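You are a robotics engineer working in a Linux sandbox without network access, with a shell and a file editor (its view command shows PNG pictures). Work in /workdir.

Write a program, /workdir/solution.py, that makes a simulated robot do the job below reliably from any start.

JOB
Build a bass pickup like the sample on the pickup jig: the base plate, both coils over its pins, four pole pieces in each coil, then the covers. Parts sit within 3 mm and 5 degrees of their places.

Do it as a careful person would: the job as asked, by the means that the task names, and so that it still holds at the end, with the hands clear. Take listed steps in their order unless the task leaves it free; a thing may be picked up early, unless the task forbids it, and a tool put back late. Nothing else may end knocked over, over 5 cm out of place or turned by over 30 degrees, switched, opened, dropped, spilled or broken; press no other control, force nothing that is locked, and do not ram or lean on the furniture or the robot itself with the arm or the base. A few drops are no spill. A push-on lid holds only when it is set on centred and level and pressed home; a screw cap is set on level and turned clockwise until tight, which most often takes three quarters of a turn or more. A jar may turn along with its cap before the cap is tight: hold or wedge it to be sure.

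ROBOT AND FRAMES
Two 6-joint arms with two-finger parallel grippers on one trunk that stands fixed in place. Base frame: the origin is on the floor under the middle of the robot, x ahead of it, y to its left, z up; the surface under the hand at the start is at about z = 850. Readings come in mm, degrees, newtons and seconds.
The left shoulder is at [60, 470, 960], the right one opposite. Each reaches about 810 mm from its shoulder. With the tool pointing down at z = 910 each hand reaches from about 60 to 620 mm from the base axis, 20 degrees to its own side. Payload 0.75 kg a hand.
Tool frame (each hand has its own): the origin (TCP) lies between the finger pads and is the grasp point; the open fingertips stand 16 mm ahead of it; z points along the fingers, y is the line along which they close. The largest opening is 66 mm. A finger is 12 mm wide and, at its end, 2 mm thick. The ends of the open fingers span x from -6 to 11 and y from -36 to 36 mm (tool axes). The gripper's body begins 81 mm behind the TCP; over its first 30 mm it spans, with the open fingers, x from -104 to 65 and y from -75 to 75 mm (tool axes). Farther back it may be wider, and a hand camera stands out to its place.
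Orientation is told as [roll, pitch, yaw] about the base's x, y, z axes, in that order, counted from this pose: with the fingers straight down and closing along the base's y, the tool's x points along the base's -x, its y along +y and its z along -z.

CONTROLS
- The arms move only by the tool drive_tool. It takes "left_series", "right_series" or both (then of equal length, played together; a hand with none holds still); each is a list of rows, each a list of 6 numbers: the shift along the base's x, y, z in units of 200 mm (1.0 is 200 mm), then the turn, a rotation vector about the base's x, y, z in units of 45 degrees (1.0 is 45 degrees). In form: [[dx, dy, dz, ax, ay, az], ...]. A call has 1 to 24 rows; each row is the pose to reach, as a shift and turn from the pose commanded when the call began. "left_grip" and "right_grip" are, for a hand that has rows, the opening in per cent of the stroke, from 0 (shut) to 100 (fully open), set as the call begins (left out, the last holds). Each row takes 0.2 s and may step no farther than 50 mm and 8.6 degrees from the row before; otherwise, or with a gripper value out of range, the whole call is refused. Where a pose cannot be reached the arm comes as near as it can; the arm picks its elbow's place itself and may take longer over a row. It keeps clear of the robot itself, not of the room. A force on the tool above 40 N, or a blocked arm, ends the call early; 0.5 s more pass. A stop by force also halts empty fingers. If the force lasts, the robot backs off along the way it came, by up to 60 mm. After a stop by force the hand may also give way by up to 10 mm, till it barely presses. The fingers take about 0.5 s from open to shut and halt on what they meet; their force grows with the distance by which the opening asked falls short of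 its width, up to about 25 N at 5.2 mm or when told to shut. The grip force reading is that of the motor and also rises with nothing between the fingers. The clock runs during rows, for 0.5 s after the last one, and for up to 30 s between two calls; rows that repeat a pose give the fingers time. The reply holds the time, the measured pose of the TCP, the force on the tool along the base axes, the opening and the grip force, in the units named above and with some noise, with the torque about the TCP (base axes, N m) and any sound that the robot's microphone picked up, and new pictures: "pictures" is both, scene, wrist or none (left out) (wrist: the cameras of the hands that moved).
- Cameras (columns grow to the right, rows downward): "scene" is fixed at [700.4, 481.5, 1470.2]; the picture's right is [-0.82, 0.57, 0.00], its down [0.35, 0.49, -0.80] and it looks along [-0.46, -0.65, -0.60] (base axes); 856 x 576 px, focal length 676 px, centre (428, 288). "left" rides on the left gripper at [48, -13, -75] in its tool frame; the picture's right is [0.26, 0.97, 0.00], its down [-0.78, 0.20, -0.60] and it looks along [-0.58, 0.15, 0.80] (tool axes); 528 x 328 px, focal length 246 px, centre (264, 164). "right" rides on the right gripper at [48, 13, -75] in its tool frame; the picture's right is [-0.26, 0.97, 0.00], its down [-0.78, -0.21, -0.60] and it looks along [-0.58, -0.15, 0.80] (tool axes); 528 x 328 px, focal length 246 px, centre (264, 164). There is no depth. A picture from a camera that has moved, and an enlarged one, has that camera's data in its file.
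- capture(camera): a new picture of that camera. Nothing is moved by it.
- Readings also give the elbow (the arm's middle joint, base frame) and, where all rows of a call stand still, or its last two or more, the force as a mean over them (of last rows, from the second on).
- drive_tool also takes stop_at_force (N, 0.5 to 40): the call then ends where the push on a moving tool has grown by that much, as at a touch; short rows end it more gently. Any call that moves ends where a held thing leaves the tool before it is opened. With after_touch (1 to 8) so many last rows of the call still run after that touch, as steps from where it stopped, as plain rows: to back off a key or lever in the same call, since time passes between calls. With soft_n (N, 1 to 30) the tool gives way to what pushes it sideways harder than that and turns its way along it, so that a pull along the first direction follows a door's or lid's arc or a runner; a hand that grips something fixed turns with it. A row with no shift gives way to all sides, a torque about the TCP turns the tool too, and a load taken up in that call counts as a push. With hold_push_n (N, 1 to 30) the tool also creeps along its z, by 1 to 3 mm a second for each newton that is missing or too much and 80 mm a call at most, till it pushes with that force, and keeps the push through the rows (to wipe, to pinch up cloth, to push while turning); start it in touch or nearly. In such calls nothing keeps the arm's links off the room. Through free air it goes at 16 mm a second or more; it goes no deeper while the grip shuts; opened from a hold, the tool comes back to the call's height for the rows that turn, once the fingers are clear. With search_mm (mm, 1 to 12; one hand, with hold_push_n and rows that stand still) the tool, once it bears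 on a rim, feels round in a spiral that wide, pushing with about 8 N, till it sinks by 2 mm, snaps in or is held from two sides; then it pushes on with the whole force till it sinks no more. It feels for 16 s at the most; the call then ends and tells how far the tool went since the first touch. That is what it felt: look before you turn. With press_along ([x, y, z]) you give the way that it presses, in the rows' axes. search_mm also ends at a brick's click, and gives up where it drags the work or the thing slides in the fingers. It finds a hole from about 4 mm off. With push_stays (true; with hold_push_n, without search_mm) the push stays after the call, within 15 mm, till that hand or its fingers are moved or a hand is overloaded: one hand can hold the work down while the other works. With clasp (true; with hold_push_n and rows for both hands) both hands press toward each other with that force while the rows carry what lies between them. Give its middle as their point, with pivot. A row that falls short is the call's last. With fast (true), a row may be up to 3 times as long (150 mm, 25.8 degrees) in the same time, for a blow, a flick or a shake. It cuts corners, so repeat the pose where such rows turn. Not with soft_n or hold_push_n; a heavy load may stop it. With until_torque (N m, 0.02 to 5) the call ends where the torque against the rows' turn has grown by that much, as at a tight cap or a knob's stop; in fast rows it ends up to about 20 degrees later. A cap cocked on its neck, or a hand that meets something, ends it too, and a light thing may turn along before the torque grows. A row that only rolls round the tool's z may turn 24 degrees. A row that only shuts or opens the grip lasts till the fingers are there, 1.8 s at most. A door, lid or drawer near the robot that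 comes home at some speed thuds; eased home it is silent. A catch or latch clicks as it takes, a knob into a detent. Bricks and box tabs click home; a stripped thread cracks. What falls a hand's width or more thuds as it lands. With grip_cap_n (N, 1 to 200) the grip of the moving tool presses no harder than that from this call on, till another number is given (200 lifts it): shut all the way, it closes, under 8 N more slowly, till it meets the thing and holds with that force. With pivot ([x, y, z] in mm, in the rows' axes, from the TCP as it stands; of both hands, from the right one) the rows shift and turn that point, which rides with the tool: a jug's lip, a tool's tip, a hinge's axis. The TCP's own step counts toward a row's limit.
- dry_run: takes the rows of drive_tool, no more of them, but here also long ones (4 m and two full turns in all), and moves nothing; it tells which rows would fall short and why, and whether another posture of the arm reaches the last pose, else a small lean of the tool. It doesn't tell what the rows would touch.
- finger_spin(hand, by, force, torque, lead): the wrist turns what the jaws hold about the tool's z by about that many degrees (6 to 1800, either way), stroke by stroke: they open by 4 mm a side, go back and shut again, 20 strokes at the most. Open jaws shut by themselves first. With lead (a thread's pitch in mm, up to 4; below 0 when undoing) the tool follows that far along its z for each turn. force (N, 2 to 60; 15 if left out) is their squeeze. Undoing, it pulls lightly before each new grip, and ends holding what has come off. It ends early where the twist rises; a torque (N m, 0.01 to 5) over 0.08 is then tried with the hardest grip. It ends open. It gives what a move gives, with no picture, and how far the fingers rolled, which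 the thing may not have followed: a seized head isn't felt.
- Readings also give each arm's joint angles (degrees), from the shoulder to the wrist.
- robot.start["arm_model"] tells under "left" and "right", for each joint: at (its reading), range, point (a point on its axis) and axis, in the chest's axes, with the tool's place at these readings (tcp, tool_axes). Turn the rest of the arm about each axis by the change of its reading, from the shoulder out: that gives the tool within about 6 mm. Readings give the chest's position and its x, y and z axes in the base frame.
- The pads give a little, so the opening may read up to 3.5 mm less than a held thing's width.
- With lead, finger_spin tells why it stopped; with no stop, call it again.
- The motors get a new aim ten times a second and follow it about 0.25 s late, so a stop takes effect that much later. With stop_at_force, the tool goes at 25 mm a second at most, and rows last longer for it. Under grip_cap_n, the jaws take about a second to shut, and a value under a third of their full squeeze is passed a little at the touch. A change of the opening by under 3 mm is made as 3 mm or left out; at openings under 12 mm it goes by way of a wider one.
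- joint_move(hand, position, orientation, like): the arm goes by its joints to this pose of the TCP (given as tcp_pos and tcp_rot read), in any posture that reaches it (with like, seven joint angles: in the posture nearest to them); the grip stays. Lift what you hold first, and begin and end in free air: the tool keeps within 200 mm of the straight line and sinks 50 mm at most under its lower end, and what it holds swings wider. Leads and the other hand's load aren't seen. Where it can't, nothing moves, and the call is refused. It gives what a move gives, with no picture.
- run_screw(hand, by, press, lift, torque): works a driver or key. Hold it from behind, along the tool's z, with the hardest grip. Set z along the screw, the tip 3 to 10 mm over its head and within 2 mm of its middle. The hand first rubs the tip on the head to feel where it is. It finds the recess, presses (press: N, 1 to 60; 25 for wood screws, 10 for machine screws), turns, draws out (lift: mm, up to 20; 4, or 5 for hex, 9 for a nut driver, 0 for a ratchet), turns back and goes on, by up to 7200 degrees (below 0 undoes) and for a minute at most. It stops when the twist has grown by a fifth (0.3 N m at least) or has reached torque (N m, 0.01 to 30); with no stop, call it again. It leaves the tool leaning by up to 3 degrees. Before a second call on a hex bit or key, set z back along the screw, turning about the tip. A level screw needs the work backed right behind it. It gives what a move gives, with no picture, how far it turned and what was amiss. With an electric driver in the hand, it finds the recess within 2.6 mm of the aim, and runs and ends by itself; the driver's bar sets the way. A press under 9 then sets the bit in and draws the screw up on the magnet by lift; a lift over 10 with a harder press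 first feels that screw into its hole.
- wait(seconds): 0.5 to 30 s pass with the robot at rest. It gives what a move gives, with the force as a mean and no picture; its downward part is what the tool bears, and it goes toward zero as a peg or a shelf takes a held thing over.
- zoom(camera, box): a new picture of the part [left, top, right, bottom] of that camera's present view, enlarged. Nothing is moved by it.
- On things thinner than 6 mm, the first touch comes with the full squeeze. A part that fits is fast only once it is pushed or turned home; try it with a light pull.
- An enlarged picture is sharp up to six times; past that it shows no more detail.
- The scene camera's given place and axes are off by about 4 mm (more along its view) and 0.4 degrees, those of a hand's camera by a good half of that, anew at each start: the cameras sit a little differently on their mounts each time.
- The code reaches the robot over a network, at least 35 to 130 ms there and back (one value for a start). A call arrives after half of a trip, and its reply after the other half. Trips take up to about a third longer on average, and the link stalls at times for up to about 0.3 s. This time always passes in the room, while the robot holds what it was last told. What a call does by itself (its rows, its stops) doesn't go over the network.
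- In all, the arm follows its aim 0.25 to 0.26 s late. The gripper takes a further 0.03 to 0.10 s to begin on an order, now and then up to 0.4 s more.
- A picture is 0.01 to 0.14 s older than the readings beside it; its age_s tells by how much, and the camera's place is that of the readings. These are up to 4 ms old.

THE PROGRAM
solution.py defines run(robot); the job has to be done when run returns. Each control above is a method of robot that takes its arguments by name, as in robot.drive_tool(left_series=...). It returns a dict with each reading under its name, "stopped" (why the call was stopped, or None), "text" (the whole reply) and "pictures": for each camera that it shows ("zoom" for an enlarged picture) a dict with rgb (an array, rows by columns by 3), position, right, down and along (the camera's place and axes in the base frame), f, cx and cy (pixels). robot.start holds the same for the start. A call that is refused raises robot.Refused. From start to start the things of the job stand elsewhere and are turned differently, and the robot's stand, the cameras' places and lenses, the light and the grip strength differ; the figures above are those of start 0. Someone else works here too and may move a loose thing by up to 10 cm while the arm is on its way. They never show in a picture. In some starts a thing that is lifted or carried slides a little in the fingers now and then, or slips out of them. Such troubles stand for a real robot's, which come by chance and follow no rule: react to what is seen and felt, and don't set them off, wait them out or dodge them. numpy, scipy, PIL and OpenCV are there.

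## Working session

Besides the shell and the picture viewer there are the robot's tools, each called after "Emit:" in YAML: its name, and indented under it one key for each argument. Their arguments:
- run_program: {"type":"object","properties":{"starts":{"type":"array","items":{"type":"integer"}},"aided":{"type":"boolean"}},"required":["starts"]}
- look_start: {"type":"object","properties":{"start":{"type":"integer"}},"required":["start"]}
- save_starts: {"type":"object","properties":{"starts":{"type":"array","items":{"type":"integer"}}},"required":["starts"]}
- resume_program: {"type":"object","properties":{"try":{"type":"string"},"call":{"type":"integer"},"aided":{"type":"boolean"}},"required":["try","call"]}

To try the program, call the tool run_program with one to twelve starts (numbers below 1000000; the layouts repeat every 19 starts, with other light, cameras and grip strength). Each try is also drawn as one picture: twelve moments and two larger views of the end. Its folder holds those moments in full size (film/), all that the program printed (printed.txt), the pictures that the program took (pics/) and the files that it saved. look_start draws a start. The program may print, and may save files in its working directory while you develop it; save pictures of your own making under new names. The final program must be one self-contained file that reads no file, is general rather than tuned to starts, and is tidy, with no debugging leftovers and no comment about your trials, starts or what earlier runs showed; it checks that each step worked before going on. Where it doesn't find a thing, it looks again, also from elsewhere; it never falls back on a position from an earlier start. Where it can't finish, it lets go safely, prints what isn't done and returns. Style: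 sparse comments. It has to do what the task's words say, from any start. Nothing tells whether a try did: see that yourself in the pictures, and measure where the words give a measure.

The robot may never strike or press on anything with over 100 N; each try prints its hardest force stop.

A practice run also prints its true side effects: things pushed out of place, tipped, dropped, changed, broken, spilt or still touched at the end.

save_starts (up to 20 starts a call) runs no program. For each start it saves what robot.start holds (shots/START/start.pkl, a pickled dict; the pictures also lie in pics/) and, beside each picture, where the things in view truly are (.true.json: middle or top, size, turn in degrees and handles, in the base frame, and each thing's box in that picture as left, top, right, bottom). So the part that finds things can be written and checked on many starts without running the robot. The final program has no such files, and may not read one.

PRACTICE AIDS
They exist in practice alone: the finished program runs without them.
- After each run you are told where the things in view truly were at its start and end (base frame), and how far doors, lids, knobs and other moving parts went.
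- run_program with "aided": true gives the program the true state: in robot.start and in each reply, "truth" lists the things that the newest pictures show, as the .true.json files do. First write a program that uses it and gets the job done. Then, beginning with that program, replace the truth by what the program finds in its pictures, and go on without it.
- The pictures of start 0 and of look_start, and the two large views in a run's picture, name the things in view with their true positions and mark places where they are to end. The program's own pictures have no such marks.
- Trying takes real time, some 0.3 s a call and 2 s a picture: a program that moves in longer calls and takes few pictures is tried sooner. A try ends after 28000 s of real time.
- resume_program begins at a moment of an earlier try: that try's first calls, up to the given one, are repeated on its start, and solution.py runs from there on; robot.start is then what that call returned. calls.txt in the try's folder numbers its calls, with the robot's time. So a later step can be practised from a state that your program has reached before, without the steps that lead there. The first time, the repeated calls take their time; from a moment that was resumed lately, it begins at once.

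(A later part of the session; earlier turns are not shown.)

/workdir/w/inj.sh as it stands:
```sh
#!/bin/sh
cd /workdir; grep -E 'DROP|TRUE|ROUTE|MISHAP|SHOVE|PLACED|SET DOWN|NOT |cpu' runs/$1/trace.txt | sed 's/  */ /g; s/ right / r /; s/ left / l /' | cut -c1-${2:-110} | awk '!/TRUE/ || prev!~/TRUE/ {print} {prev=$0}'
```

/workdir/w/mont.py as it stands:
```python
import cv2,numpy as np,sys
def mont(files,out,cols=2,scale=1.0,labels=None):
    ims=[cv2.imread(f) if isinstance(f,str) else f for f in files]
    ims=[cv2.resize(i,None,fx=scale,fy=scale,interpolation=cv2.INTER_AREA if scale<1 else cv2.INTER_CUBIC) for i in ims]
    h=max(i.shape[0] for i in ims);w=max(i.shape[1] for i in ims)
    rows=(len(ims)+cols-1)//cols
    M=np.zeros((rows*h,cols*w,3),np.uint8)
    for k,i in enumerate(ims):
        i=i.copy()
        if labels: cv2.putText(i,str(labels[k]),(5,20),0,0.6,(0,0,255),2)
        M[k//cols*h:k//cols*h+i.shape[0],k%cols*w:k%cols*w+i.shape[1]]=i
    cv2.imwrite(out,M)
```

```bash
cd /workdir; cat src/e_arm.py; cat src/d_find.py
```

```text
# ---------------------------------------------------------------- arms
# The hand's frame has the tool's axes and its origin midway between the fingertips.

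DOWN = np.diag([-1.0, 1.0, -1.0])
TIP = pose(p=(2.9, 0, 16.2))
UPPER_ARM, FOREARM, HAND = np.array([59.55, 0, 300]), 300.0, 199.7
REACH = 593.0
STROKE = 66.0
# How far the command has to lead each joint when it turns backward and forward, and more so under load.
LEAD = np.array([[-0.16, -0.13, -0.83, -0.15, -0.25, -0.16], [0.15, 0.23, 0.0, 0.15, 0.2, 0.16]]) * DEG
LEAD_BY_LOAD = np.array([[0, -1.6, 0, 0, 0, 0], [0, -0.53, 0, 0, 0, 0]]) * DEG


def finger_section(width, back):
    """Inner and outer corners of the finger on the +y side, so far behind its tip."""
    xs, ys = (-5 - 0.341 * back, 5 + 0.194 * back), (width / 2 + 0.09 * back, width / 2 + 1.6 + 0.442 * back)
    return np.array([(x, y, -back) for x in xs for y in ys])


def finger_edges(width):
    rows = []
    for side in SIDES:
        (rear, _, front, outer), (rear_up, _, _, outer_up) = (finger_section(width, b) * [1, side, 1] for b in (0, 25))
        rows += [line(outer, outer_up, 20), line(front, rear, 10), line(rear, rear_up, 20)]
    return np.vstack(rows)


@functools.lru_cache
def hand_points(width):
    """Points on the fingers, and on the underside of the gripper's body."""
    sections = [finger_section(width, back) for back in (0, 3, 7, 12, 18, 25, 33, 42, 52)]
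    fingers = [s[:2] + (s[2:] - s[:2]) * k for s in sections for k in np.linspace(0, 1, 4)]
    body = list(itertools.product(np.linspace(-107, 62, 9), np.linspace(-75, 75, 11), [-97]))
    return np.vstack([f * [1, side, 1] for f in fingers for side in SIDES]), np.array(body)


def span(kind, grasp):
    """How wide a part is between the fingers."""
    return WIDTHS[kind] if abs(grasp[1, 1]) > 0.7 else SHAPES[kind].size[2]


class Arm:
    def __init__(self, robot, world, side):
        self.robot, self.world, self.side = robot, world, side
        start = robot.start
        self.shoulder = np.add(start['chest position'], start['arm_model'][side]['point'][1])
        self.eye = inv(TIP) @ inv(self.tool_reading(start)) @ camera_of(start['pictures'][side])
        self.knows_fingers = self.calibrated = False
        # Joint offsets, sag under weight, the hand's mounting, and what changes from place to place.
        self.errors = np.zeros(21)
        self.wander = spread(0.35, 0.35, 0.35, 0.15, 0.15, 0.15)
        cov = np.diag(np.square(np.r_[[1.8 * DEG] * 6, [0.6 * DEG] * 3, [0.7] * 3, [0.25 * DEG] * 3, [0] * 6]))
        cov[15:, 15:] = self.wander
        world.add(self, cov)
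        self.learned = np.zeros_like(LEAD)
        # The held thing, and the hand's pose in its frame: when it was taken, and as last seen.
        self.held, self.taken, self.grasp = None, None, None
        self.push = 0.0
        self.q = self.joints(self.tool_reading(start))
        self.width = start[side + '_grip_width']

    def tool_reading(self, reply):
        R = Rotation.from_euler('xyz', reply[self.side + '_tcp_rot'], degrees=True).as_matrix()
        return pose(R @ DOWN, reply[self.side + '_tcp_pos'])

    def chain(self, q):
        """The tool's pose, and a point and the direction of each joint's axis."""
        frames = list(itertools.accumulate(
            (turn(np.eye(3)[axis] * angle) for axis, angle in zip((2, 1, 1, 2, 1, 2), q)), np.matmul))
        elbow = self.shoulder + frames[1] @ UPPER_ARM
        wrist = elbow + frames[2][:, 2] * FOREARM
        axes = np.array([R[:, axis] for R, axis in zip(frames, (2, 1, 1, 2, 1, 2))])
        return pose(frames[5], wrist + frames[5][:, 2] * HAND), np.array([self.shoulder] * 2 + [elbow] + [wrist] * 3), axes

    def joints(self, tool):
        w = tool[:3, 3] - tool[:3, 2] * HAND - self.shoulder
        upper, span, bend = norm(UPPER_ARM), norm(w), np.arctan2(UPPER_ARM[0], UPPER_ARM[2])
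        heading = np.arctan2(w[1], w[0])
        lift = np.arccos(np.clip((upper ** 2 + span ** 2 - FOREARM ** 2) / (2 * upper * span), -1, 1))
        shoulder = np.arctan2(norm(w[:2]), w[2]) - lift - bend
        elbow = np.arccos(np.clip((span ** 2 - upper ** 2 - FOREARM ** 2) / (2 * upper * FOREARM), -1, 1)) + bend
        R = (turn(UP * heading) @ turn([0, shoulder + elbow, 0])).T @ tool[:3, :3]
        return np.array([heading, shoulder, elbow, np.arctan2(R[1, 2], R[0, 2]),
                         np.arccos(np.clip(R[2, 2], -1, 1)), np.arctan2(R[2, 1], -R[2, 0])])

    def loads(self, q):
        """Rough weight moments on shoulder, elbow and wrist, as a map from sag terms to joints."""
        tool, points, axes = self.chain(q)
        hand = (points[3] + tool[:3, 3]) / 2
        moments = np.zeros((6, 3))
        for k, (joint, centre) in enumerate(((1, (points[2] + points[3] + hand) / 3), (2, hand), (4, hand))):
            moments[joint, k] = np.cross(centre - points[joint], -UP) @ axes[joint] / (350 if k < 2 else 200)
        return moments

    def mounting(self):
        return TIP @ twist(self.errors[9:15] + self.errors[15:])

    @property
    def hand(self):
        return self.chain(self.q + self.errors[:6] + self.loads(self.q) @ self.errors[6:9])[0] @ self.mounting()

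    def camera(self):
        loads = self.loads(self.q)
        tool, points, axes = self.chain(self.q + self.errors[:6] + loads @ self.errors[6:9])
        hand, swings = tool @ self.mounting(), np.hstack([np.cross(points, axes), axes]).T
        return hand @ self.eye, np.hstack([swings, swings @ loads, adjoint(hand), adjoint(hand)])

    def nudge(self, step):
        self.errors += step

    def wrist(self, hand):
        return hand[:3, 3] - hand[:3, :3] @ (TIP[:3, 3] + UP * HAND) - self.shoulder

    def solve(self, hand):
        """The joint readings at which the hand truly has this pose."""
        q = self.joints(hand @ inv(self.mounting()))
        return q - self.errors[:6] - self.loads(q) @ self.errors[6:9]

    def reaches(self, hand):
        if not 200 < norm(self.wrist(hand)) < REACH:
            return False
        q = self.joints(hand @ inv(TIP)) / DEG
        return -95 < q[1] < 65 and q[2] < 165 and abs(q[3]) < 100 and 15 < q[4] < 120 and abs(q[5]) < 165

    def drawn_in(self, hand):
        w = self.wrist(hand)
        excess = norm(w[:2]) - np.sqrt(max((REACH + 2) ** 2 - w[2] ** 2, 0))
        return pose(p=np.r_[unit(w[:2]) * -max(excess, 0), 0]) @ hand

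    def read(self, reply):
        q = self.joints(self.tool_reading(reply))
        change = untwist(inv(self.chain(self.q)[0]) @ self.chain(q)[0])
        kept = 0.985 * np.exp(-norm(change[:3]) / 150 - norm(change[3:]))
        self.q, self.width, self.push = q, reply[self.side + '_grip_width'], reply[self.side + '_force'][2]
        states, P = self.slot[15:], self.world.P
        self.errors[15:] *= kept
        P[states] *= kept
        P[:, states] *= kept
        P[np.ix_(states, states)] += (1 - kept ** 2) * self.wander
        self.check_hold()

    def check_hold(self):
        if self.held and not -4 < self.width - span(self.held.kind, self.taken) < 2:
            thing, self.held = self.held, None
            raise self.world.lose(thing, self.hand[:3, 3], 'is not in the fingers')

    def drive(self, q, splits=2):
        """Commands the joints; a refused move is tried again in two halves."""
        tool = self.chain(q)[0]
        like = np.insert(q / DEG * ([-1, 1, 1, -1, 1, -1] if self.side == 'left' else 1), 2, 0)
        try:
            self.read(self.robot.joint_move(
                hand=self.side, position=tool[:3, 3].tolist(), like=like.tolist(),
                orientation=Rotation.from_matrix(tool[:3, :3] @ DOWN).as_euler('xyz', degrees=True).tolist()))
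        except self.robot.Refused as refusal:
            if not splits:
                raise Mishap(f'the {self.side} arm cannot go there: {refusal}') from None
            self.drive((self.q + q) / 2, splits - 1)
            self.drive(q, splits - 1)

    def move(self, hand, free=True):
        """One move, with each joint led by as much as its friction holds it back."""
        before, goal = self.q, self.solve(hand)
        way = np.clip((goal - before) / (0.05 * DEG), -1, 1)
        lead = LEAD + LEAD_BY_LOAD * self.loads(goal)[1, 0] + self.learned
        self.drive(goal + lead.mean(0) + way * (lead[1] - lead[0]) / 2)
        asked, made = np.abs(goal - before), (self.q - before) * np.sign(way)
        for j in np.flatnonzero((asked > 0.04 * DEG) & (asked < 12 * DEG) & free):
            stuck, slid = made[j] < asked[j] / 3, made[j] > 0.3 * DEG
            gain = (0.2 if stuck or slid else 0.1) * (1 if j < 3 else 0.5)
            self.learned[int(way[j] > 0), j] += gain * np.clip(goal[j] - self.q[j], -0.4 * DEG, 0.4 * DEG)
        self.learned = np.clip(self.learned, -0.8 * DEG, 0.8 * DEG)

    def offset(self, hand):
        """Sideways and upward distance from a pose, of the fingertips or the underside of what they hold."""
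        points = apply(inv(self.grasp), self.held.shape.corners[::2] * 0.8) if self.held else np.zeros((1, 3))
        miss = apply(self.hand, points) - apply(hand, points)
        return norm(miss[:, :2], axis=1).max(), miss[:, 2].mean()

    def settle(self, hand, within=0.5, tries=3):
        for _ in range(tries):
            aside, above = self.offset(hand)
            if aside < within and abs(above) < 2.5 * within:
                break
            self.move(hand)

    def lower(self, hand):
        """A short move down; tells whether it got there without being held up."""
        for limit in 1.3, 1.8:
            self.move(hand, free=False)
            above = self.offset(hand)[1]
            if above < limit or (above < 2.4 and self.push < 4):
                return True
        return False

    def rise(self, dz):
        """Straight out; the first move only takes up the play in the joints."""
        hand = self.hand
        for height in (0.6, 12.0, dz) if dz > 20 else (0.6, dz):
            self.move(self.drawn_in(withdrawn(hand, height)), free=height > 12)

    def lowest(self, hand):
        points = np.vstack(hand_points(round(self.width)))
        if self.held:
            points = np.vstack([points, apply(inv(self.grasp), self.held.shape.corners)])
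        return apply(hand, points)[:, 2].min()

    def travel(self, hand):
        """Up to a safe height, across to above the pose, and down to it."""
        if norm(hand[:2, 3] - self.hand[:2, 3]) > 15 or norm(untwist(inv(hand) @ self.hand)[3:]) > 12 * DEG:
            carry = self.world.carry
            if self.lowest(self.hand) < carry - 8:
                self.move(self.drawn_in(raised(self.hand, carry - self.lowest(self.hand))))
            above = self.drawn_in(raised(hand, max(0, carry - self.lowest(hand))))
            self.cross(above, min(self.lowest(above), self.lowest(self.hand)) - 6)
            if self.lowest(hand) >= carry:
                return
        self.move(self.drawn_in(hand))

    def cross(self, hand, floor, depth=0):
        halfway = self.chain((self.joints(self.hand @ inv(TIP)) + self.joints(hand @ inv(TIP))) / 2)[0] @ TIP
        if self.lowest(halfway) < floor and depth < 2:
            self.cross(self.drawn_in(raised(halfway, floor + 8 - self.lowest(halfway))), floor, depth + 1)
            self.cross(hand, floor, depth + 1)
        else:
            self.move(hand)

    def park(self, swing=0.0):
        hand = flat(*self.shoulder, swing * np.sign(self.shoulder[1])) @ pose(DOWN, (190, 0, 110))
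        if norm(hand[:3, 3] - self.hand[:3, 3]) > 40:
            self.travel(hand)

    def grip(self, width):
        orders = {self.side + '_series': [[0.0] * 6], self.side + '_grip': float(np.clip(100 * width / STROKE, 0, 100))}
        self.read(self.robot.drive_tool(**orders))
        return self.width

    def look(self, points=None, margin=0.0):
        """A picture from the hand's camera, enlarged to the given points with a margin in mm."""
        self.read(self.robot.wait(seconds=0.5))
        shot = self.robot.start['pictures'][self.side]
        whole = Picture.of(shot, self)
        zoom = 1.0
        if points is not None:
            X = apply(inv(self.camera()[0]), points)
            uv, pad = whole.pixels(X), margin * whole.f / np.median(X[:, 2])
            low, high = np.maximum(uv.min(0) - pad, 0), np.minimum(uv.max(0) + pad, whole.size)
            zoom = min(5.0, *(whole.size / np.maximum(high - low, 1)))
        if zoom < 1.25:
            picture = Picture.of(self.robot.capture(camera=self.side)['pictures'][self.side], self)
        else:
            size = whole.size / zoom
            corner = np.clip((low + high - size) / 2, 0, whole.size - size)
            box = [int(v) for v in (*corner, *(corner + size))]
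            picture = Picture.of(self.robot.zoom(camera=self.side, box=box)['pictures']['zoom'], self)
        if self.knows_fingers:
            picture.mask = self.finger_mask(picture)
        return picture

    def finger_mask(self, picture):
        mask = np.zeros(picture.mask.shape, np.uint8)
        wedge = np.vstack([finger_section(self.width, back) for back in (0, 62)])
        root = np.array(list(itertools.product((-26, 17), (self.width / 2 + 6, self.width / 2 + 36), (-40, -66))))
        for side, solid in itertools.product(SIDES, (wedge, root)):
            fill_outline(mask, picture.pixels(apply(inv(self.eye), solid * [1, side, 1])))
        return cv2.dilate(mask, np.ones((2 * int(2 + picture.f / 500) + 1,) * 2, np.uint8)) > 0

    def fingers_hide(self, X):
        """Which of the points in the camera's frame lie behind a finger."""
        x, y, z = np.moveaxis(apply(self.eye, X[:, None] * np.linspace(0.5, 1, 30)[:, None]), 2, 0)
        depth = np.abs(y) - self.width / 2
        return ((z < 0.5) & (x > -5.5 + 0.341 * z) & (x < 5.5 - 0.194 * z)
                & (depth > -0.3 - 0.09 * z) & (depth < 2 - 0.442 * z)).any(1)

    def find_fingers(self):
        """Measures where the camera sits on the hand, from the outline of the open fingers."""
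        edges = finger_edges(self.grip(STROKE))
        picture = self.look(apply(self.hand, edges[:, :3]), 4)
        fit = locate(picture, inv(self.eye), spread(2.5, 2.5, 2.5, 0.25, 0.25, 0.25), lambda M: edges, 0.6)
        if fit.quality > 0.45:
            self.eye, self.knows_fingers = inv(fit.M), True
        return self.knows_fingers


# ---------------------------------------------------------------- finding things

BENCH = (180, 700, -660, 440)
PROPPED = spread(1, 1, 2, 7, 7, 5)
ANYWHERE = spread(30, 30, 0, 0, 0, 20)
CHANCE = 0.2
STANDING = [flat(0, 0, TABLE)]
LYING = [flat(0, 0, TABLE + 4, yaw) @ pose(turn([0, np.pi / 2, 0])) @ pose(p=-9.5 * UP)
         for yaw in np.arange(0, np.pi, np.pi / 12)]
LEANING = [flat(0, 0, 1.7, yaw) @ pose(turn([0, 27 * DEG, 0]), (-1.2, 0, 0)) for yaw in np.arange(0, 2 * np.pi, np.pi / 6)]


def square(point, reach):
    return point[0] - reach, point[0] + reach, point[1] - reach, point[1] + reach


def fill_outline(mask, uv):
    cv2.fillConvexPoly(mask, cv2.convexHull(np.int32(np.clip(uv, -2e4, 2e4).round())), 1)


def unexplained(world, picture):
    """The picture with the edges of the known things masked."""
    camera, mask = picture.source.camera()[0], picture.mask.astype(np.uint8)
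    for thing in world.things:
        M = inv(camera) @ thing.T
        edges = world.outline(thing, camera, M)
        if len(edges) and apply(M, thing.shape.corners)[:, 2].min() > 30:
            scale = picture.f / M[2, 3]
            _, uv, along = picture.project(M, edges)
            if thing.kind in ('jig', 'holder', 'rest', 'plate'):
                for a, b in zip(uv - 2.4 * scale * along, uv + 2.4 * scale * along):
                    cv2.line(mask, tuple(np.int32(a).tolist()), tuple(np.int32(b).tolist()), 1, int(1.5 * scale) + 1)
            else:
                fill_outline(mask, picture.pixels(apply(M, thing.shape.corners)))
    return picture.masked(mask)


def supported(world, kind, T, eye):
    """The pose moved along the line of sight until the thing rests on the table or on whatever is under it."""
    thing = Thing(kind, T)
    ray = (eye - thing.middle) / (eye - thing.middle)[2]
    drop = ray * (TABLE - thing.corners[:, 2].min())
    heights = np.arange(45.0, 0.0, -1.0)
    feet = np.r_[(thing.middle + drop)[:2], TABLE - 0.5] + heights[:, None] * ray
    inside = np.any([np.zeros(len(feet), bool)] + [t.distance(feet) < 0 for t in world.things if t.kind != 'pole'], axis=0)
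    return pose(p=drop + ray * heights[inside].max(initial=0.0)) @ T


def pole_likeness(world, picture, thing, fit):
    """High only where the end, both flanks and the foot all show, and the end is the lighter part."""
    edges = world.outline(thing, picture.source.camera()[0], fit.M)
    if len(edges) < 20:
        return 0.0
    _, uv, along = picture.project(fit.M, edges)
    eye = inv(fit.M)[:3, 3]
    near = edges[:, 2] > 18
    flank = np.abs(edges[:, 5]) > 0.9
    left = edges[:, :2] @ [-eye[1], eye[0]] > 0
    parts = [near & ~flank & left, near & ~flank & ~left, flank & left, flank & ~left, ~near & ~flank]
    close = picture.around(uv, 25)
    shift = close.centre - picture.centre
    scores = [close.agreement(uv[None, p] + shift, along[p], 0.2 * picture.f / fit.M[2, 3])[0]
              for p in parts if p.sum() >= 4]
    if len(scores) < 4:
        return 0.0
    likeness = np.mean(np.sqrt(np.maximum(scores, 0))) ** 2
    body = np.r_[unit(eye[:2]) * 4, 0]
    points = apply(fit.M, [UP * 19, body + UP * 14, body + UP * 10])
    end, *flanks = sample(close.soft(1.0), close.pixels(points)[None])[0].min(1)
    return likeness + 0.3 * np.clip((end - np.mean(flanks)) / (end + 10) - 0.15, -0.6, 0.15)


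def candidates(world, fresh, kind, area, askew):
    camera, shape = fresh.source.camera()[0], SHAPES[kind]
    if kind == 'rest':
        return [raised(t.T, TABLE - t.T[2, 3]) for t in world.of_kind('plate')]
    if kind == 'plate':
        return scan_tops(fresh, camera, shape, TABLE + REST_HEIGHT, area, 3)
    if kind == 'sample':
        return [T @ flat(0, 0, 0, yaw) for T in scan_tops(fresh, camera, shape, TABLE, area, 6) for yaw in (0, np.pi)]
    if kind in ('jig', 'holder'):
        return scan_tops(fresh, camera, shape, TABLE, area, 3)
    if kind != 'pole':
        return [supported(world, kind, T, camera[:3, 3]) for T in scan_tops(fresh, camera, shape, TABLE, area, 6)]
    found = [supported(world, kind, T, camera[:3, 3]) for way in [(STANDING, rod_outline)] + [(LYING, gleam)] * askew
             for T in scan_rods(fresh, camera, *way, area, 30 if area is BENCH else 5)]
    for holder, (x, y) in itertools.product(world.of_kind('holder'), SOCKETS):
        socket = holder.T @ flat(x, y, SOCKET_FLOOR)
        if area[0] < socket[0, 3] < area[1] and area[2] < socket[1, 3] < area[3]:
            found += [socket] + [socket @ T for T in LEANING] * askew
    return found


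class Sighting:
    """A guess at a thing, fitted to the picture and rated."""

    def __init__(self, world, picture, kind, T, askew, propped=False):
        self.thing = thing = Thing(kind, T)
        self.slack = RESTING + PROPPED * (propped or is_askew(T))
        camera, moves = picture.source.camera()
        errors = adjoint(pose(p=-thing.middle)) @ moves
        _, _, height, roll, pitch, _ = np.diag(errors @ world.P[np.ix_(*[picture.source.slot] * 2)] @ errors.T)
        if kind == 'plate' or (propped and kind != 'pole'):
            self.slack, height = self.slack + spread(0, 0, 8, 0, 0, 0), height + 50
        ray = np.r_[(camera[:3, 3] - thing.middle) / (camera[2, 3] - thing.middle[2]), 0, 0, 0]
        shift, yaw = {'pole': (0.8, 5), 'rest': (4, 2)}.get(kind, (1.5, 2))
        S = (spread(shift, shift, 0.1, 0.2, 0.2, yaw) + PROPPED * (self.slack[3, 3] > DEG ** 2)
             + np.outer(ray, ray) * (height + 1) + np.diag([0, 0, 0, roll, pitch, 0]))
        self.fit = world.fit(picture, thing, inv(camera) @ T, thing.own(S) + LOOK_NOISE / 10)
        self.merit = self.fit.quality if self.fit.seen >= thing.enough else 0.0
        if kind == 'pole' and is_lying(T):
            self.merit -= 0.06
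        elif kind == 'pole' and self.merit:
            in_socket = any(holder.distance(T[None, :3, 3])[0] < -5 for holder in world.of_kind('holder'))
            self.merit = pole_likeness(world, picture, thing, self.fit) + 0.08 * in_socket
        elif kind in BLOCKS and askew:
            self.merit -= 0.17 + 0.002 * max(0, 110 - self.fit.seen)
        self.merit -= propped * (0.04 if kind in BLOCKS else 0.1)
        self.T, self.ray = camera @ self.fit.M, unit(ray[:3])
        if propped and kind != 'pole':
            thing.T = self.T

    def confirms(self, other):
        """Whether the same was seen in the same place from another side."""
        middles = [apply(s.T, UP * s.thing.shape.size[2] / 2) for s in (self, other)]
        alike = self.T[:3, 2] @ other.T[:3, 2]
        return (other.thing.kind == self.thing.kind and norm(middles[0] - middles[1]) < 6 and self.ray @ other.ray < 0.97
                and (alike if self.thing.kind == 'cover' else abs(alike)) > 0.95)

    def is_new(self, world, eye):
        thing = self.thing
        core = np.vstack([thing.middle, (thing.corners + thing.middle) / 2])
        ray = unit(thing.middle - eye)
        return (world.clearance(core, world.of_kind('holder') if thing.kind == 'pole' else ()) > 0.5
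                and all(norm(np.cross(ray, other.middle - thing.middle)) > 10 for other in world.of_kind(thing.kind)))


def sightings(world, picture, kind, area, askew):
    """Guesses at things of a kind, best first."""
    fresh, camera = unexplained(world, picture), picture.source.camera()[0]
    eye, found = camera[:3, 3], []

    def guess(poses, propped=False):
        found.extend([Sighting(world, fresh if kind == 'pole' else picture, kind, T, askew, propped) for T in poses])
        found.sort(key=lambda s: -s.merit)
        return [s for s in found if s.merit > CHANCE and s.is_new(world, eye)]

    best = guess(candidates(world, fresh, kind, area, askew))
    if not askew or area is BENCH:
        return best
    best = guess([s.thing.T for s in found[:4]], True)
    if kind not in BLOCKS or all(norm(np.reshape(area, (2, 2)).mean(1) - fall) > 100 for fall in world.falls):
        return best
    if not best or best[0].merit < 0.44:
        best = guess(scan_tumbled(fresh, camera, SHAPES[kind], area, 48), True)
        best = guess([supported(world, kind, s.thing.levelled(), eye) for s in best[:8]])
    return [s for s in best if all(s.merit > rival.merit - 0.1 or norm(s.thing.middle - rival.thing.middle) > 30 for rival in best)]


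def detect(world, picture, kind, area=BENCH, askew=False, least=0.42, avoid=()):
    """Adds missing things of a kind that clearly show in the picture; returns the doubtful places."""
    eye, hints = picture.source.camera()[0][:3, 3], []
    found = sightings(world, picture, kind, area, askew) if world.lacks(kind) else []
    for sighting in found:
        chance = CHANCE / 2 if kind in BLOCKS and askew else CHANCE
        backing = max([clue.merit - chance for clue in world.clues if sighting.confirms(clue)], default=0.0)
        sighting.merit += backing
        sighting.sure = sighting.merit > least and (backing or not sighting.thing.tumbled)
    for sighting in sorted(found, key=lambda s: -s.merit):
        thing = sighting.thing
        if not world.lacks(kind) or not sighting.is_new(world, eye):
            continue
        if sighting.sure and all(norm(thing.middle - spot) > 10 for spot in avoid):
            world.add(thing, thing.own(sighting.slack + ANYWHERE))
            world.update(picture.source, thing, sighting.fit)
        else:
            world.clues.append(sighting)
            if all(norm(thing.middle - hint) > 20 for hint in hints):
                hints.append(thing.middle)
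    return hints
```

```bash
cd /workdir; for s in 54 56 59 64; do echo "== $s"; w/inj.sh 017_start$s 120 | head -24; done
```

```text
== 54
[35 37s] ROUTE plate [419.2 -33.2 863. ] yaw 87.9 tilt 0.0 cost 0.4 r goal [ 440.6 -246.8 869.9] yaw 89.7 tilt 0.0
[79 87s] PLACED plate [ 0.39 -0.06]
[79 87s] ROUTE coil [ 478.4 -416.3 850. ] yaw 124.1 tilt 0.0 cost 0.2 r goal [ 459.4 -218.5 872.9] yaw 90.0 tilt 0.0
[97 104s] DROP coil path [ 461. -240. 923.]
[98 106s] MISHAP the coil is not in the fingers
[103 112s] TRUE [514.0, -193.0, 861.0] yaw -90.0 tilt 25
[103 112s] ROUTE coil [ 523.6 -190.8 854.1] yaw 89.7 tilt 21.2 cost 1.3 r goal [ 459. -218. 873.] yaw 89.9 tilt 0.0
[122 142s] DROP coil wall [ 498. -257. 868.]
[123 143s] MISHAP the coil is not in the fingers
[133 154s] TRUE [493.0, -260.0, 857.0] yaw -90.0 tilt 0
[133 154s] ROUTE coil [ 500.2 -257.3 849.9] yaw 89.8 tilt 0.0 cost inf
[133 154s] ROUTE coil [ 392.2 -554.1 850. ] yaw 154.6 tilt 0.0 cost 0.1 r goal [ 459.3 -217.9 873. ] yaw 89.8 tilt 0.0
[165 201s] PLACED coil [0.26 0.09]
[165 201s] ROUTE coil [ 500.1 -257.4 849.8] yaw 89.7 tilt 0.0 cost inf
[165 201s] SHOVE coil [ 500.1 -257.4 849.8] yaw 89.7 tilt 0.0 r [ 500.3 -216.4 854.3] yaw 89.7 tilt 180.0 [ -0.21 -40. 0
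[174 230s] MISHAP the coil is not where it was
[183 239s] TRUE [493.0, -260.0, 857.0] yaw -90.0 tilt 0
[183 239s] ROUTE coil [ 500.4 -257. 850. ] yaw 89.6 tilt 0.0 cost inf
[183 239s] SHOVE coil [ 500.4 -257. 850. ] yaw 89.6 tilt 0.0 r [ 500.7 -216.1 854.5] yaw 89.6 tilt 180.0 [ -0.29 -40. -0
[191 264s] MISHAP the coil is not where it was
[200 273s] TRUE [493.0, -260.0, 857.0] yaw -90.0 tilt 0
[200 273s] ROUTE coil [ 500.4 -257.1 849.9] yaw 89.6 tilt 0.0 cost inf
[200 273s] SHOVE coil [ 500.4 -257.1 849.9] yaw 89.6 tilt 0.0 r [ 500.6 -216.1 854.4] yaw 89.6 tilt 180.0 [ -0.24 -40. -
[208 301s] MISHAP the coil is not where it was
== 56
[48 54s] ROUTE plate [302.2 150.9 860.4] yaw 90.2 tilt 0.1 cost 4.5 r goal [ 333.3 -102.3 870. ] yaw 89.8 tilt 0.0
[87 91s] PLACED plate [ 0.45 -0.04]
[87 91s] ROUTE coil [ 347.5 -305.8 850. ] yaw 139.1 tilt 0.0 cost 0.2 r goal [ 314.6 -130.6 873. ] yaw -90.3 tilt 0.0
[109 110s] DROP coil path [ 327. -221. 922.]
[110 111s] MISHAP the coil is not in the fingers
[115 116s] TRUE [347.0, -220.0, 862.0] yaw 3.0 tilt 90
[121 144s] ROUTE coil [ 341.2 -229.9 861.9] yaw -178.0 tilt 90.0 cost 10.9 r spot [ 379. -276.1 881. ] yaw 0.0 tilt 90.0
[153 192s] TRUE [381.0, -271.0, 881.0] yaw -90.0 tilt 90
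[159 223s] ROUTE coil [ 365.7 -272.5 880.9] yaw 82.7 tilt 90.0 cost 11.8 r spot [308. 156. 850.] yaw 89.4 tilt 0.0
[199 280s] TRUE [313.0, 160.0, 868.0] yaw 90.0 tilt 10
[199 280s] ROUTE coil [ 255.9 -308.4 849.9] yaw 61.0 tilt 0.0 cost 0.1 r goal [ 311.1 -131.9 873.2] yaw -90.5 tilt 0.0
[218 312s] DROP coil wall [273. -82. 867.]
[219 313s] MISHAP the coil is not in the fingers
[229 324s] TRUE [279.0, -82.0, 857.0] yaw -90.0 tilt 0
[229 324s] ROUTE coil [278.3 -82.7 850.5] yaw -90.1 tilt 22.1 cost 2.4 r goal [ 311.1 -132. 873.2] yaw -90.5 tilt 0.0
[234 342s] NOT PICKED
[234 342s] ROUTE coil [274.2 -83.4 849.7] yaw -90.5 tilt 2.8 cost inf
[234 342s] ROUTE coil [309.1 159.9 860.2] yaw 89.6 tilt 9.6 cost 5.0 r goal [ 311. -132. 873.2] yaw -90.4 tilt 0.0
[278 411s] PLACED coil [0.11 0. ]
[278 411s] ROUTE coil [274.2 -83.2 849.7] yaw -90.5 tilt 2.9 cost inf
[278 411s] SHOVE coil [274.2 -83.2 849.7] yaw -90.5 tilt 2.9 r [ 273.6 -124.2 854.2] yaw -90.5 tilt 180.0 [ 0.32 40. -0.
[284 446s] MISHAP the coil is not where it was
[289 451s] TRUE [279.0, -82.0, 857.0] yaw -90.0 tilt 0
[289 451s] ROUTE coil [272.8 -82.8 849.9] yaw -90.4 tilt 0.0 cost inf
== 59
[34 36s] ROUTE plate [310.5 114.1 863.3] yaw 90.2 tilt 0.1 cost 3.1 r goal [ 334.7 -100.7 870. ] yaw 90.0 tilt 0.1
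[55 63s] DROP plate path [302. 20. 917.]
[56 64s] MISHAP the plate is not in the fingers
[61 72s] TRUE [317.0, 50.0, 866.0] yaw -90.0 tilt 6
[61 72s] ROUTE plate [316.4 50.9 865. ] yaw 90.4 tilt 0.0 cost 0.3 r goal [ 335.5 -100.3 870. ] yaw 90.0 tilt 0.1
[122 132s] PLACED plate [ 0.1 -0.05]
[122 132s] ROUTE coil [ 330.8 -338.1 850. ] yaw 138.7 tilt 0.0 cost 0.2 r goal [353.3 -69.8 873. ] yaw 90.1 tilt 0.1
[141 149s] DROP coil path [ 341. -189. 923.]
[142 151s] MISHAP the coil is not in the fingers
[147 157s] TRUE [314.0, -272.0, 862.0] yaw 131.0 tilt 90
[164 205s] ROUTE coil [ 308.9 -275.8 861.9] yaw 130.7 tilt 90.0 cost 10.9 r spot [ 355. -284. 881.] yaw 0.0 tilt 90.0
[198 252s] TRUE [347.0, -285.0, 881.0] yaw 65.0 tilt 90
[204 282s] ROUTE coil [ 340.6 -284.2 880.9] yaw 64.2 tilt 90.0 cost 9.2 r spot [ 332. -332. 850.] yaw 89.9 tilt 0.0
[208 298s] MISHAP the coil is not where it was
[212 303s] TRUE [347.0, -285.0, 881.0] yaw 65.0 tilt 90
[218 334s] ROUTE coil [ 340.2 -284.4 880.9] yaw 151.5 tilt 90.0 cost 9.4 r spot [ 332. -332. 850.] yaw 89.9 tilt 0.0
[239 368s] MISHAP the coil cannot be put there as it is held
[249 378s] ROUTE coil [ 340. -284.6 880.9] yaw -176.5 tilt 90.1 cost 9.3 r spot [ 332. -332. 850.] yaw 89.9 tilt 0.0
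[285 413s] TRUE [333.0, -334.0, 857.0] yaw 90.0 tilt 180
[285 413s] ROUTE coil [ 332.4 -333.1 850. ] yaw 89.9 tilt 0.0 cost 0.2 r goal [351.5 -69.8 873.4] yaw 89.7 tilt 0.2
[306 433s] DROP coil wall [278. -44. 868.]
[307 434s] MISHAP the coil is not in the fingers
[317 444s] TRUE [277.0, -47.0, 857.0] yaw 88.0 tilt 180
[317 444s] ROUTE coil [276.3 -45.9 850. ] yaw 88.1 tilt 0.0 cost inf
== 64
[36 37s] ROUTE plate [296.1 61.3 864.6] yaw 94.0 tilt 0.0 cost 0.3 r goal [ 333.9 -150.4 870.1] yaw 89.8 tilt 0.0
[55 62s] DROP plate path [292. -38. 915.]
[56 63s] MISHAP the plate is not in the fingers
[61 69s] TRUE [318.0, -6.0, 866.0] yaw -89.0 tilt 6
[61 69s] ROUTE plate [317.6 -7.4 856.2] yaw 92.8 tilt 0.0 cost 0.3 r goal [ 332.9 -151.4 870.1] yaw 89.9 tilt 0.0
[66 76s] MISHAP the plate is not where it was
[71 82s] TRUE [318.0, -6.0, 866.0] yaw -89.0 tilt 6
[71 82s] ROUTE plate [317.4 -6.9 857.4] yaw 91.9 tilt 0.0 cost 0.3 r goal [ 333.7 -150.8 870.1] yaw 89.8 tilt 0.0
[76 89s] MISHAP the plate is not where it was
[81 94s] TRUE [318.0, -6.0, 866.0] yaw -89.0 tilt 6
[81 94s] ROUTE plate [316.6 -7.9 862.7] yaw 92.1 tilt 0.0 cost 0.3 r goal [ 333.5 -151. 870.1] yaw 89.8 tilt 0.0
[116 127s] PLACED plate [0.89 0.05]
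[116 127s] ROUTE coil [ 270.4 -321.2 850. ] yaw 120.2 tilt 0.0 cost 0.2 r goal [ 352.4 -120.2 873.2] yaw 90.1 tilt 0.0
[138 146s] DROP coil path [ 293. -265. 923.]
[139 147s] MISHAP the coil is not in the fingers
[144 153s] TRUE [280.0, -266.0, 857.0] yaw -20.0 tilt 0
[144 153s] ROUTE coil [ 280.7 -265.8 849.9] yaw 159.4 tilt 0.0 cost 1.1 r goal [ 353.3 -119.4 873.3] yaw 90.0 tilt 0.1
[162 180s] DROP coil wall [ 280. -128. 868.]
[163 181s] MISHAP the coil is not in the fingers
[173 191s] TRUE [278.0, -129.0, 857.0] yaw 90.0 tilt 0
[179 219s] ROUTE coil [ 278.6 -128.6 849.9] yaw 90.1 tilt 0.0 cost inf
[179 219s] ROUTE coil [ 371.6 -393.1 850. ] yaw 68.2 tilt 0.0 cost 0.2 r goal [ 352.6 -119.7 873.4] yaw 90.0 tilt 0.1
[211 269s] PLACED coil [0.48 0.06]
[211 269s] ROUTE coil [ 278.5 -128.5 849.8] yaw 90.0 tilt 0.0 cost inf
```

```bash
cd /workdir; awk -F'[][ ]' '$2>=165 && $2<=175' runs/017_start54/trace.txt | cut -c1-150 | tail -22; ls runs/017_start54/v01[67]*; cat w/v.py | head -20
```

```text
[165 201s]    match jig q 0.65 n 53 chi 1 [ 0.   0.1 -0.3] [0. 0. 0.]
[165 201s]    match plate q 0.50 n 72 chi 2 [ 0.1 -0.1 -0.1] [0.  0.  0.2]
[165 201s]    match coil q 0.67 n 106 chi 1 [-0.1  0.  -0.2] [ 0. -0. -0.]
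[165 201s]    match coil q 0.65 n 146 chi 2 [0.2 0.  0.2] [-0.   0.  -0.3]
[165 201s]    match coil q 0.65 n 146 chi 2 [0.2 0.  0.2] [-0.   0.  -0.3]
[165 201s] PLACED coil [0.26 0.09]
[165 201s] ROUTE coil [ 500.1 -257.4  849.8] yaw 89.7 tilt 0.0 cost inf
[165 201s] SHOVE coil [ 500.1 -257.4  849.8] yaw 89.7 tilt 0.0 right [ 500.3 -216.4  854.3] yaw 89.7 tilt 180.0 [ -0.21 -40.     0.  ]
[166 221s]       move r [ 459.5 -217.2  918.2] miss [-0.   0.3  0.1] off 0.3 F [0.4, 1.3, -3.9] w 30.6
[167 224s]       move r [ 500.3 -216.4  918. ] miss [0.2 0.2 0.9] off 0.3 F [-5.0, -3.7, -2.0] w 30.6
[168 225s]       move r [ 500.3 -216.4  899.8] miss [ 0.1 -0.   0.7] off 0.1 F [1.0, 0.3, 2.1] w 30.6
[169 226s]     grip r 0 -> 0.0
[171 228s]    match coil q 0.69 n 17 chi 2 [ 0.1 -0.7 -0.1] [-0.1  0.   0. ]
[171 228s]    match coil+ q 0.70 n 17 chi 4 [ 0.1 -0.8 -0. ] [-0.   0.   0.2]
[172 229s]       move r [ 500.4 -216.4  872.8] miss [-0.  -0.   0.8] off 0.0 F [0.4, 0.6, 2.2] w 0.0
[174 230s]    match coil+ q 0.37 n 15 chi 2416 [11.7 -2.7 -0. ] [-0.   0.  -2.7]
[174 230s] MISHAP the coil is not where it was
[175 231s]     grip r 14 -> 14.1
runs/017_start54/v0165.jpg
runs/017_start54/v0171.jpg
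runs/017_start54/v0174.jpg
import sys,os
sys.path.insert(0,'/workdir/w')
from mont import mont
run=sys.argv[1]; ns=[int(a) for a in sys.argv[2:]]
cols=1 if len(ns)==1 else 2 if len(ns)<=4 else 3
mont([f'/workdir/runs/{run}/v{n:04d}.jpg' for n in ns],'/workdir/w/m.png',cols,{1:1,2:0.75,3:0.55}[cols],ns)
```

```bash
cd /workdir; python3 w/v.py 017_start54 171 174
```

```text
(no output)
```

View /workdir/w/m.png

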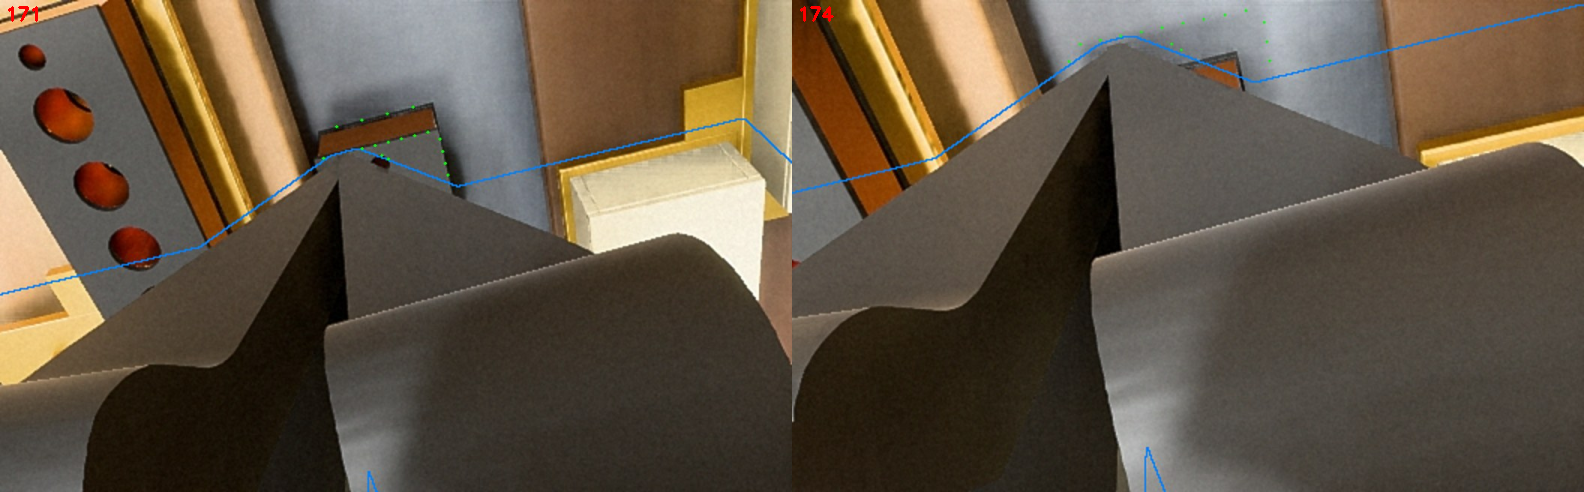

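```bash
cd /workdir; for s in 58 60 62 63 66 55; do echo "== $s"; w/inj.sh 017_start$s 100 | grep -vE 'plate \[.*goal' | awk '{k=$0; sub(/^\[[0-9]+ [0-9]+s\] /,"",k); if (seen[substr(k,1,22)]++ < 2) print}' | head -22; done
```

```text
== 58
[56 65s] DROP plate path [413. -67. 917.]
[57 66s] MISHAP the plate is not in the fingers
[62 73s] TRUE [421.0, -38.0, 867.0] yaw -106.0 tilt 5
[70 83s] MISHAP the plate is not where it was
[79 93s] TRUE [421.0, -38.0, 867.0] yaw -106.0 tilt 5
[169 195s] PLACED plate [ 0.39 -0.12]
[169 195s] ROUTE coil [ 369.6 -291.5 849.9] yaw 50.4 tilt 0.0 cost 0.1 r goal [ 418.4 -177.4 873.1] 
[186 213s] DROP coil path [ 374. -284. 922.]
[187 214s] MISHAP the coil is not in the fingers
[192 220s] TRUE [372.0, -287.0, 857.0] yaw -129.0 tilt 0
[192 220s] ROUTE coil [ 374. -283.7 850. ] yaw 50.9 tilt 0.0 cost 0.1 r goal [ 419.4 -177.5 873.3] y
[210 240s] DROP coil wall [ 492. -105. 867.]
[211 241s] MISHAP the coil is not in the fingers
[221 253s] TRUE [490.0, -108.0, 857.0] yaw 90.0 tilt 0
[224 267s] ROUTE coil [ 492.9 -105.2 850. ] yaw 90.3 tilt 0.0 cost inf
[224 267s] ROUTE coil [ 503.3 -366.6 850. ] yaw 104.6 tilt 0.0 cost 0.3 r goal [ 420.7 -177.4 873.3]
[260 328s] PLACED coil [ 0.33 -0.14]
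[260 328s] ROUTE coil [ 492. -105.7 850. ] yaw 90.3 tilt 0.0 cost inf
[260 328s] MISHAP no coil is within reach
[265 348s] TRUE [490.0, -108.0, 857.0] yaw 90.0 tilt 0
[268 364s] ROUTE coil [ 492.2 -105.2 849.9] yaw 90.3 tilt 0.0 cost inf
[268 364s] MISHAP no coil is within reach
== 60
[75 85s] DROP plate path [301. -68. 915.]
[76 86s] MISHAP the plate is not in the fingers
[81 93s] TRUE [315.0, -39.0, 868.0] yaw -90.0 tilt 0
[125 132s] PLACED plate [ 0.67 -0.07]
[125 132s] ROUTE coil [ 265.1 -118. 849.9] yaw 82.1 tilt 0.0 cost 0.1 r goal [ 355.7 -169.2 873.1] y
[147 151s] DROP coil path [ 283. -128. 923.]
[148 152s] MISHAP the coil is not in the fingers
[153 158s] TRUE [170.0, -107.0, 840.0] yaw -51.0 tilt 180
[162 173s] ROUTE coil [ 185.2 -104.6 850. ] yaw 129.5 tilt 0.0 cost 0.2 r goal [ 355.9 -168.9 873.1]
[167 181s] MISHAP the coil is not where it was
[172 186s] TRUE [170.0, -107.0, 840.0] yaw -51.0 tilt 180
[172 186s] ROUTE coil [ 173.5 -107.4 834.5] yaw 129.7 tilt 1.6 cost inf
[172 186s] ROUTE coil [ 362.3 -451. 850. ] yaw 117.3 tilt 0.0 cost 0.2 r goal [ 355.9 -168.9 873.1] 
[192 236s] DROP coil wall [ 283. -167. 867.]
[203 247s] TRUE [279.0, -170.0, 857.0] yaw -92.0 tilt 0
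[206 262s] ROUTE coil [ 282.8 -169.7 849.9] yaw 88.5 tilt 0.0 cost inf
[206 262s] ROUTE coil [ 173.8 -107.6 834.9] yaw 129.7 tilt 1.5 cost inf
[206 262s] MISHAP no coil is within reach
[209 295s] TRUE [279.0, -170.0, 857.0] yaw -92.0 tilt 0
[227 336s] ROUTE coil [ 282.9 -170. 849.9] yaw 88.7 tilt 0.0 cost inf
[227 336s] ROUTE coil [ 174.1 -108.1 834. ] yaw 129.3 tilt 0.7 cost inf
[227 336s] MISHAP no coil is within reach
== 62
[53 62s] DROP plate path [ 314. -152. 915.]
[54 63s] MISHAP the plate is not in the fingers
[59 70s] TRUE [326.0, -121.0, 877.0] yaw -92.0 tilt 17
[103 111s] PLACED plate [ 0.4 -0.07]
[103 111s] ROUTE coil [ 502. -368.2 850. ] yaw 162.5 tilt 0.0 cost 0.1 r goal [ 355. -170.7 873. ] y
[124 130s] DROP coil path [ 408. -248. 923.]
[125 131s] MISHAP the coil is not in the fingers
[130 137s] TRUE [406.0, -244.0, 879.0] yaw -19.0 tilt 15
[175 286s] ROUTE coil [ 423.8 -411.2 849.8] yaw 128.2 tilt 0.0 cost 0.2 r goal [ 353.4 -171.6 873.4]
[194 317s] DROP coil wall [386. -39. 868.]
[195 318s] MISHAP the coil is not in the fingers
[205 329s] TRUE [385.0, -39.0, 857.0] yaw -87.0 tilt 0
[244 434s] ROUTE coil [386.1 -39.3 849.9] yaw 93.2 tilt 0.0 cost inf
[244 434s] MISHAP no coil is within reach
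[247 467s] TRUE [385.0, -39.0, 857.0] yaw -87.0 tilt 0
[283 567s] ROUTE coil [386.1 -39.3 850. ] yaw 93.2 tilt 0.0 cost inf
[283 567s] MISHAP no coil is within reach
[394 929s] ROUTE coil [386.2 -39.2 850. ] yaw -86.7 tilt 0.0 cost inf
[427 1037s] ROUTE coil [386.3 -39.2 850. ] yaw 93.3 tilt 0.0 cost inf
[428 1067s] cpu 719
== 63
[108 106s] PLACED plate [ 1.13 -0.01]
[108 106s] ROUTE coil [ 575.4 -245.9 850. ] yaw 96.9 tilt 0.0 cost 1.1 r goal [ 417.9 -127.8 872.9] 
[130 126s] DROP coil path [ 467. -165. 922.]
[131 127s] MISHAP the coil is not in the fingers
[136 133s] TRUE [466.0, -165.0, 871.0] yaw 97.0 tilt 0
[136 133s] ROUTE coil [ 466.7 -162.9 862.2] yaw 97.6 tilt 0.0 cost 0.2 r goal [ 417.7 -128.6 873. ] 
[155 153s] DROP coil wall [ 491. -129. 868.]
[156 154s] MISHAP the coil is not in the fingers
[166 165s] TRUE [494.0, -131.0, 857.0] yaw -90.0 tilt 0
[166 165s] ROUTE coil [ 493.6 -129.1 849.9] yaw 90.9 tilt 0.0 cost inf
[166 165s] ROUTE coil [ 488.3 -366.8 850. ] yaw 54.0 tilt 0.0 cost 0.2 r goal [ 418. -128.3 873.1] y
[202 202s] PLACED coil [ 0.51 -0.05]
[202 202s] ROUTE coil [ 493.7 -129.5 849.7] yaw 90.9 tilt 0.0 cost inf
[202 202s] MISHAP no coil is within reach
[207 215s] TRUE [494.0, -131.0, 857.0] yaw -90.0 tilt 0
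[207 215s] ROUTE coil [ 494.1 -129.1 849.9] yaw 90.9 tilt 0.0 cost inf
[207 215s] MISHAP no coil is within reach
[210 226s] ROUTE coil [ 494.1 -129.2 849.9] yaw 90.9 tilt 0.0 cost inf
[213 238s] ROUTE coil [ 494. -129.4 849.9] yaw 90.9 tilt 0.0 cost inf
[219 275s] ROUTE coil [ 494.2 -129.2 849.9] yaw 90.9 tilt 0.0 cost inf
[220 287s] cpu 92
== 66
[77 78s] PLACED plate [ 0.9 -0.13]
[77 78s] ROUTE coil [ 340.2 -234.5 850. ] yaw 69.8 tilt 0.0 cost 2.9 r goal [403.4 -16.2 873. ] yaw 
[98 98s] DROP coil path [ 342. -232. 923.]
[99 99s] MISHAP the coil is not in the fingers
[104 104s] TRUE [339.0, -237.0, 857.0] yaw -110.0 tilt 0
[104 104s] ROUTE coil [ 342.8 -231.5 850. ] yaw 69.8 tilt 0.0 cost 3.1 r goal [405.1 -14.6 873. ] ya
[123 123s] DROP coil wall [444. -24. 868.]
[124 125s] MISHAP the coil is not in the fingers
[134 136s] TRUE [442.0, -27.0, 857.0] yaw 93.0 tilt 0
[134 136s] ROUTE coil [445.5 -20.6 849.9] yaw 93.7 tilt 0.0 cost inf
[134 136s] ROUTE coil [ 549.6 -234.4 850. ] yaw 34.5 tilt 0.0 cost 3.1 r goal [405.8 -14.1 873.1] ya
[169 186s] PLACED coil [ 0.59 -0.16]
[169 186s] ROUTE coil [444.4 -21.6 849.7] yaw 93.7 tilt 0.0 cost inf
[169 186s] MISHAP no coil is within reach
[174 212s] TRUE [442.0, -27.0, 857.0] yaw 93.0 tilt 0
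[177 227s] ROUTE coil [444.7 -21.3 849.9] yaw 93.6 tilt 0.0 cost inf
[177 227s] MISHAP no coil is within reach
[180 252s] ROUTE coil [444.8 -21. 849.9] yaw 93.7 tilt 0.0 cost inf
[183 276s] ROUTE coil [445. -21.1 849.9] yaw -86.3 tilt 0.0 cost inf
[189 325s] ROUTE coil [445.2 -21.1 849.9] yaw 93.6 tilt 0.0 cost inf
[192 352s] ROUTE coil [445.2 -21. 849.9] yaw -86.3 tilt 0.0 cost inf
[193 384s] cpu 227
== 55
[53 60s] DROP plate path [342. -97. 914.]
[54 62s] MISHAP the plate is not in the fingers
[59 68s] TRUE [353.0, -74.0, 862.0] yaw -113.0 tilt 10
[59 68s] ROUTE plate [363.3 -70.3 846.6] yaw 67.9 tilt 0.0 cost inf
[59 68s] MISHAP no plate is within reach
[62 73s] TRUE [353.0, -74.0, 862.0] yaw -113.0 tilt 10
[62 73s] ROUTE plate [359.2 -72.7 852.7] yaw 67.7 tilt 0.0 cost inf
[62 73s] MISHAP no plate is within reach
[65 78s] ROUTE plate [361.1 -72.6 850.3] yaw 67.7 tilt 0.0 cost inf
[68 82s] ROUTE plate [361.5 -70.9 848.4] yaw 67.9 tilt 0.0 cost inf
[71 87s] ROUTE plate [359.6 -72.3 852.4] yaw 67.7 tilt 0.0 cost inf
[74 91s] ROUTE plate [361.2 -72.1 849.9] yaw 67.8 tilt 0.0 cost inf
[75 96s] cpu 26
```

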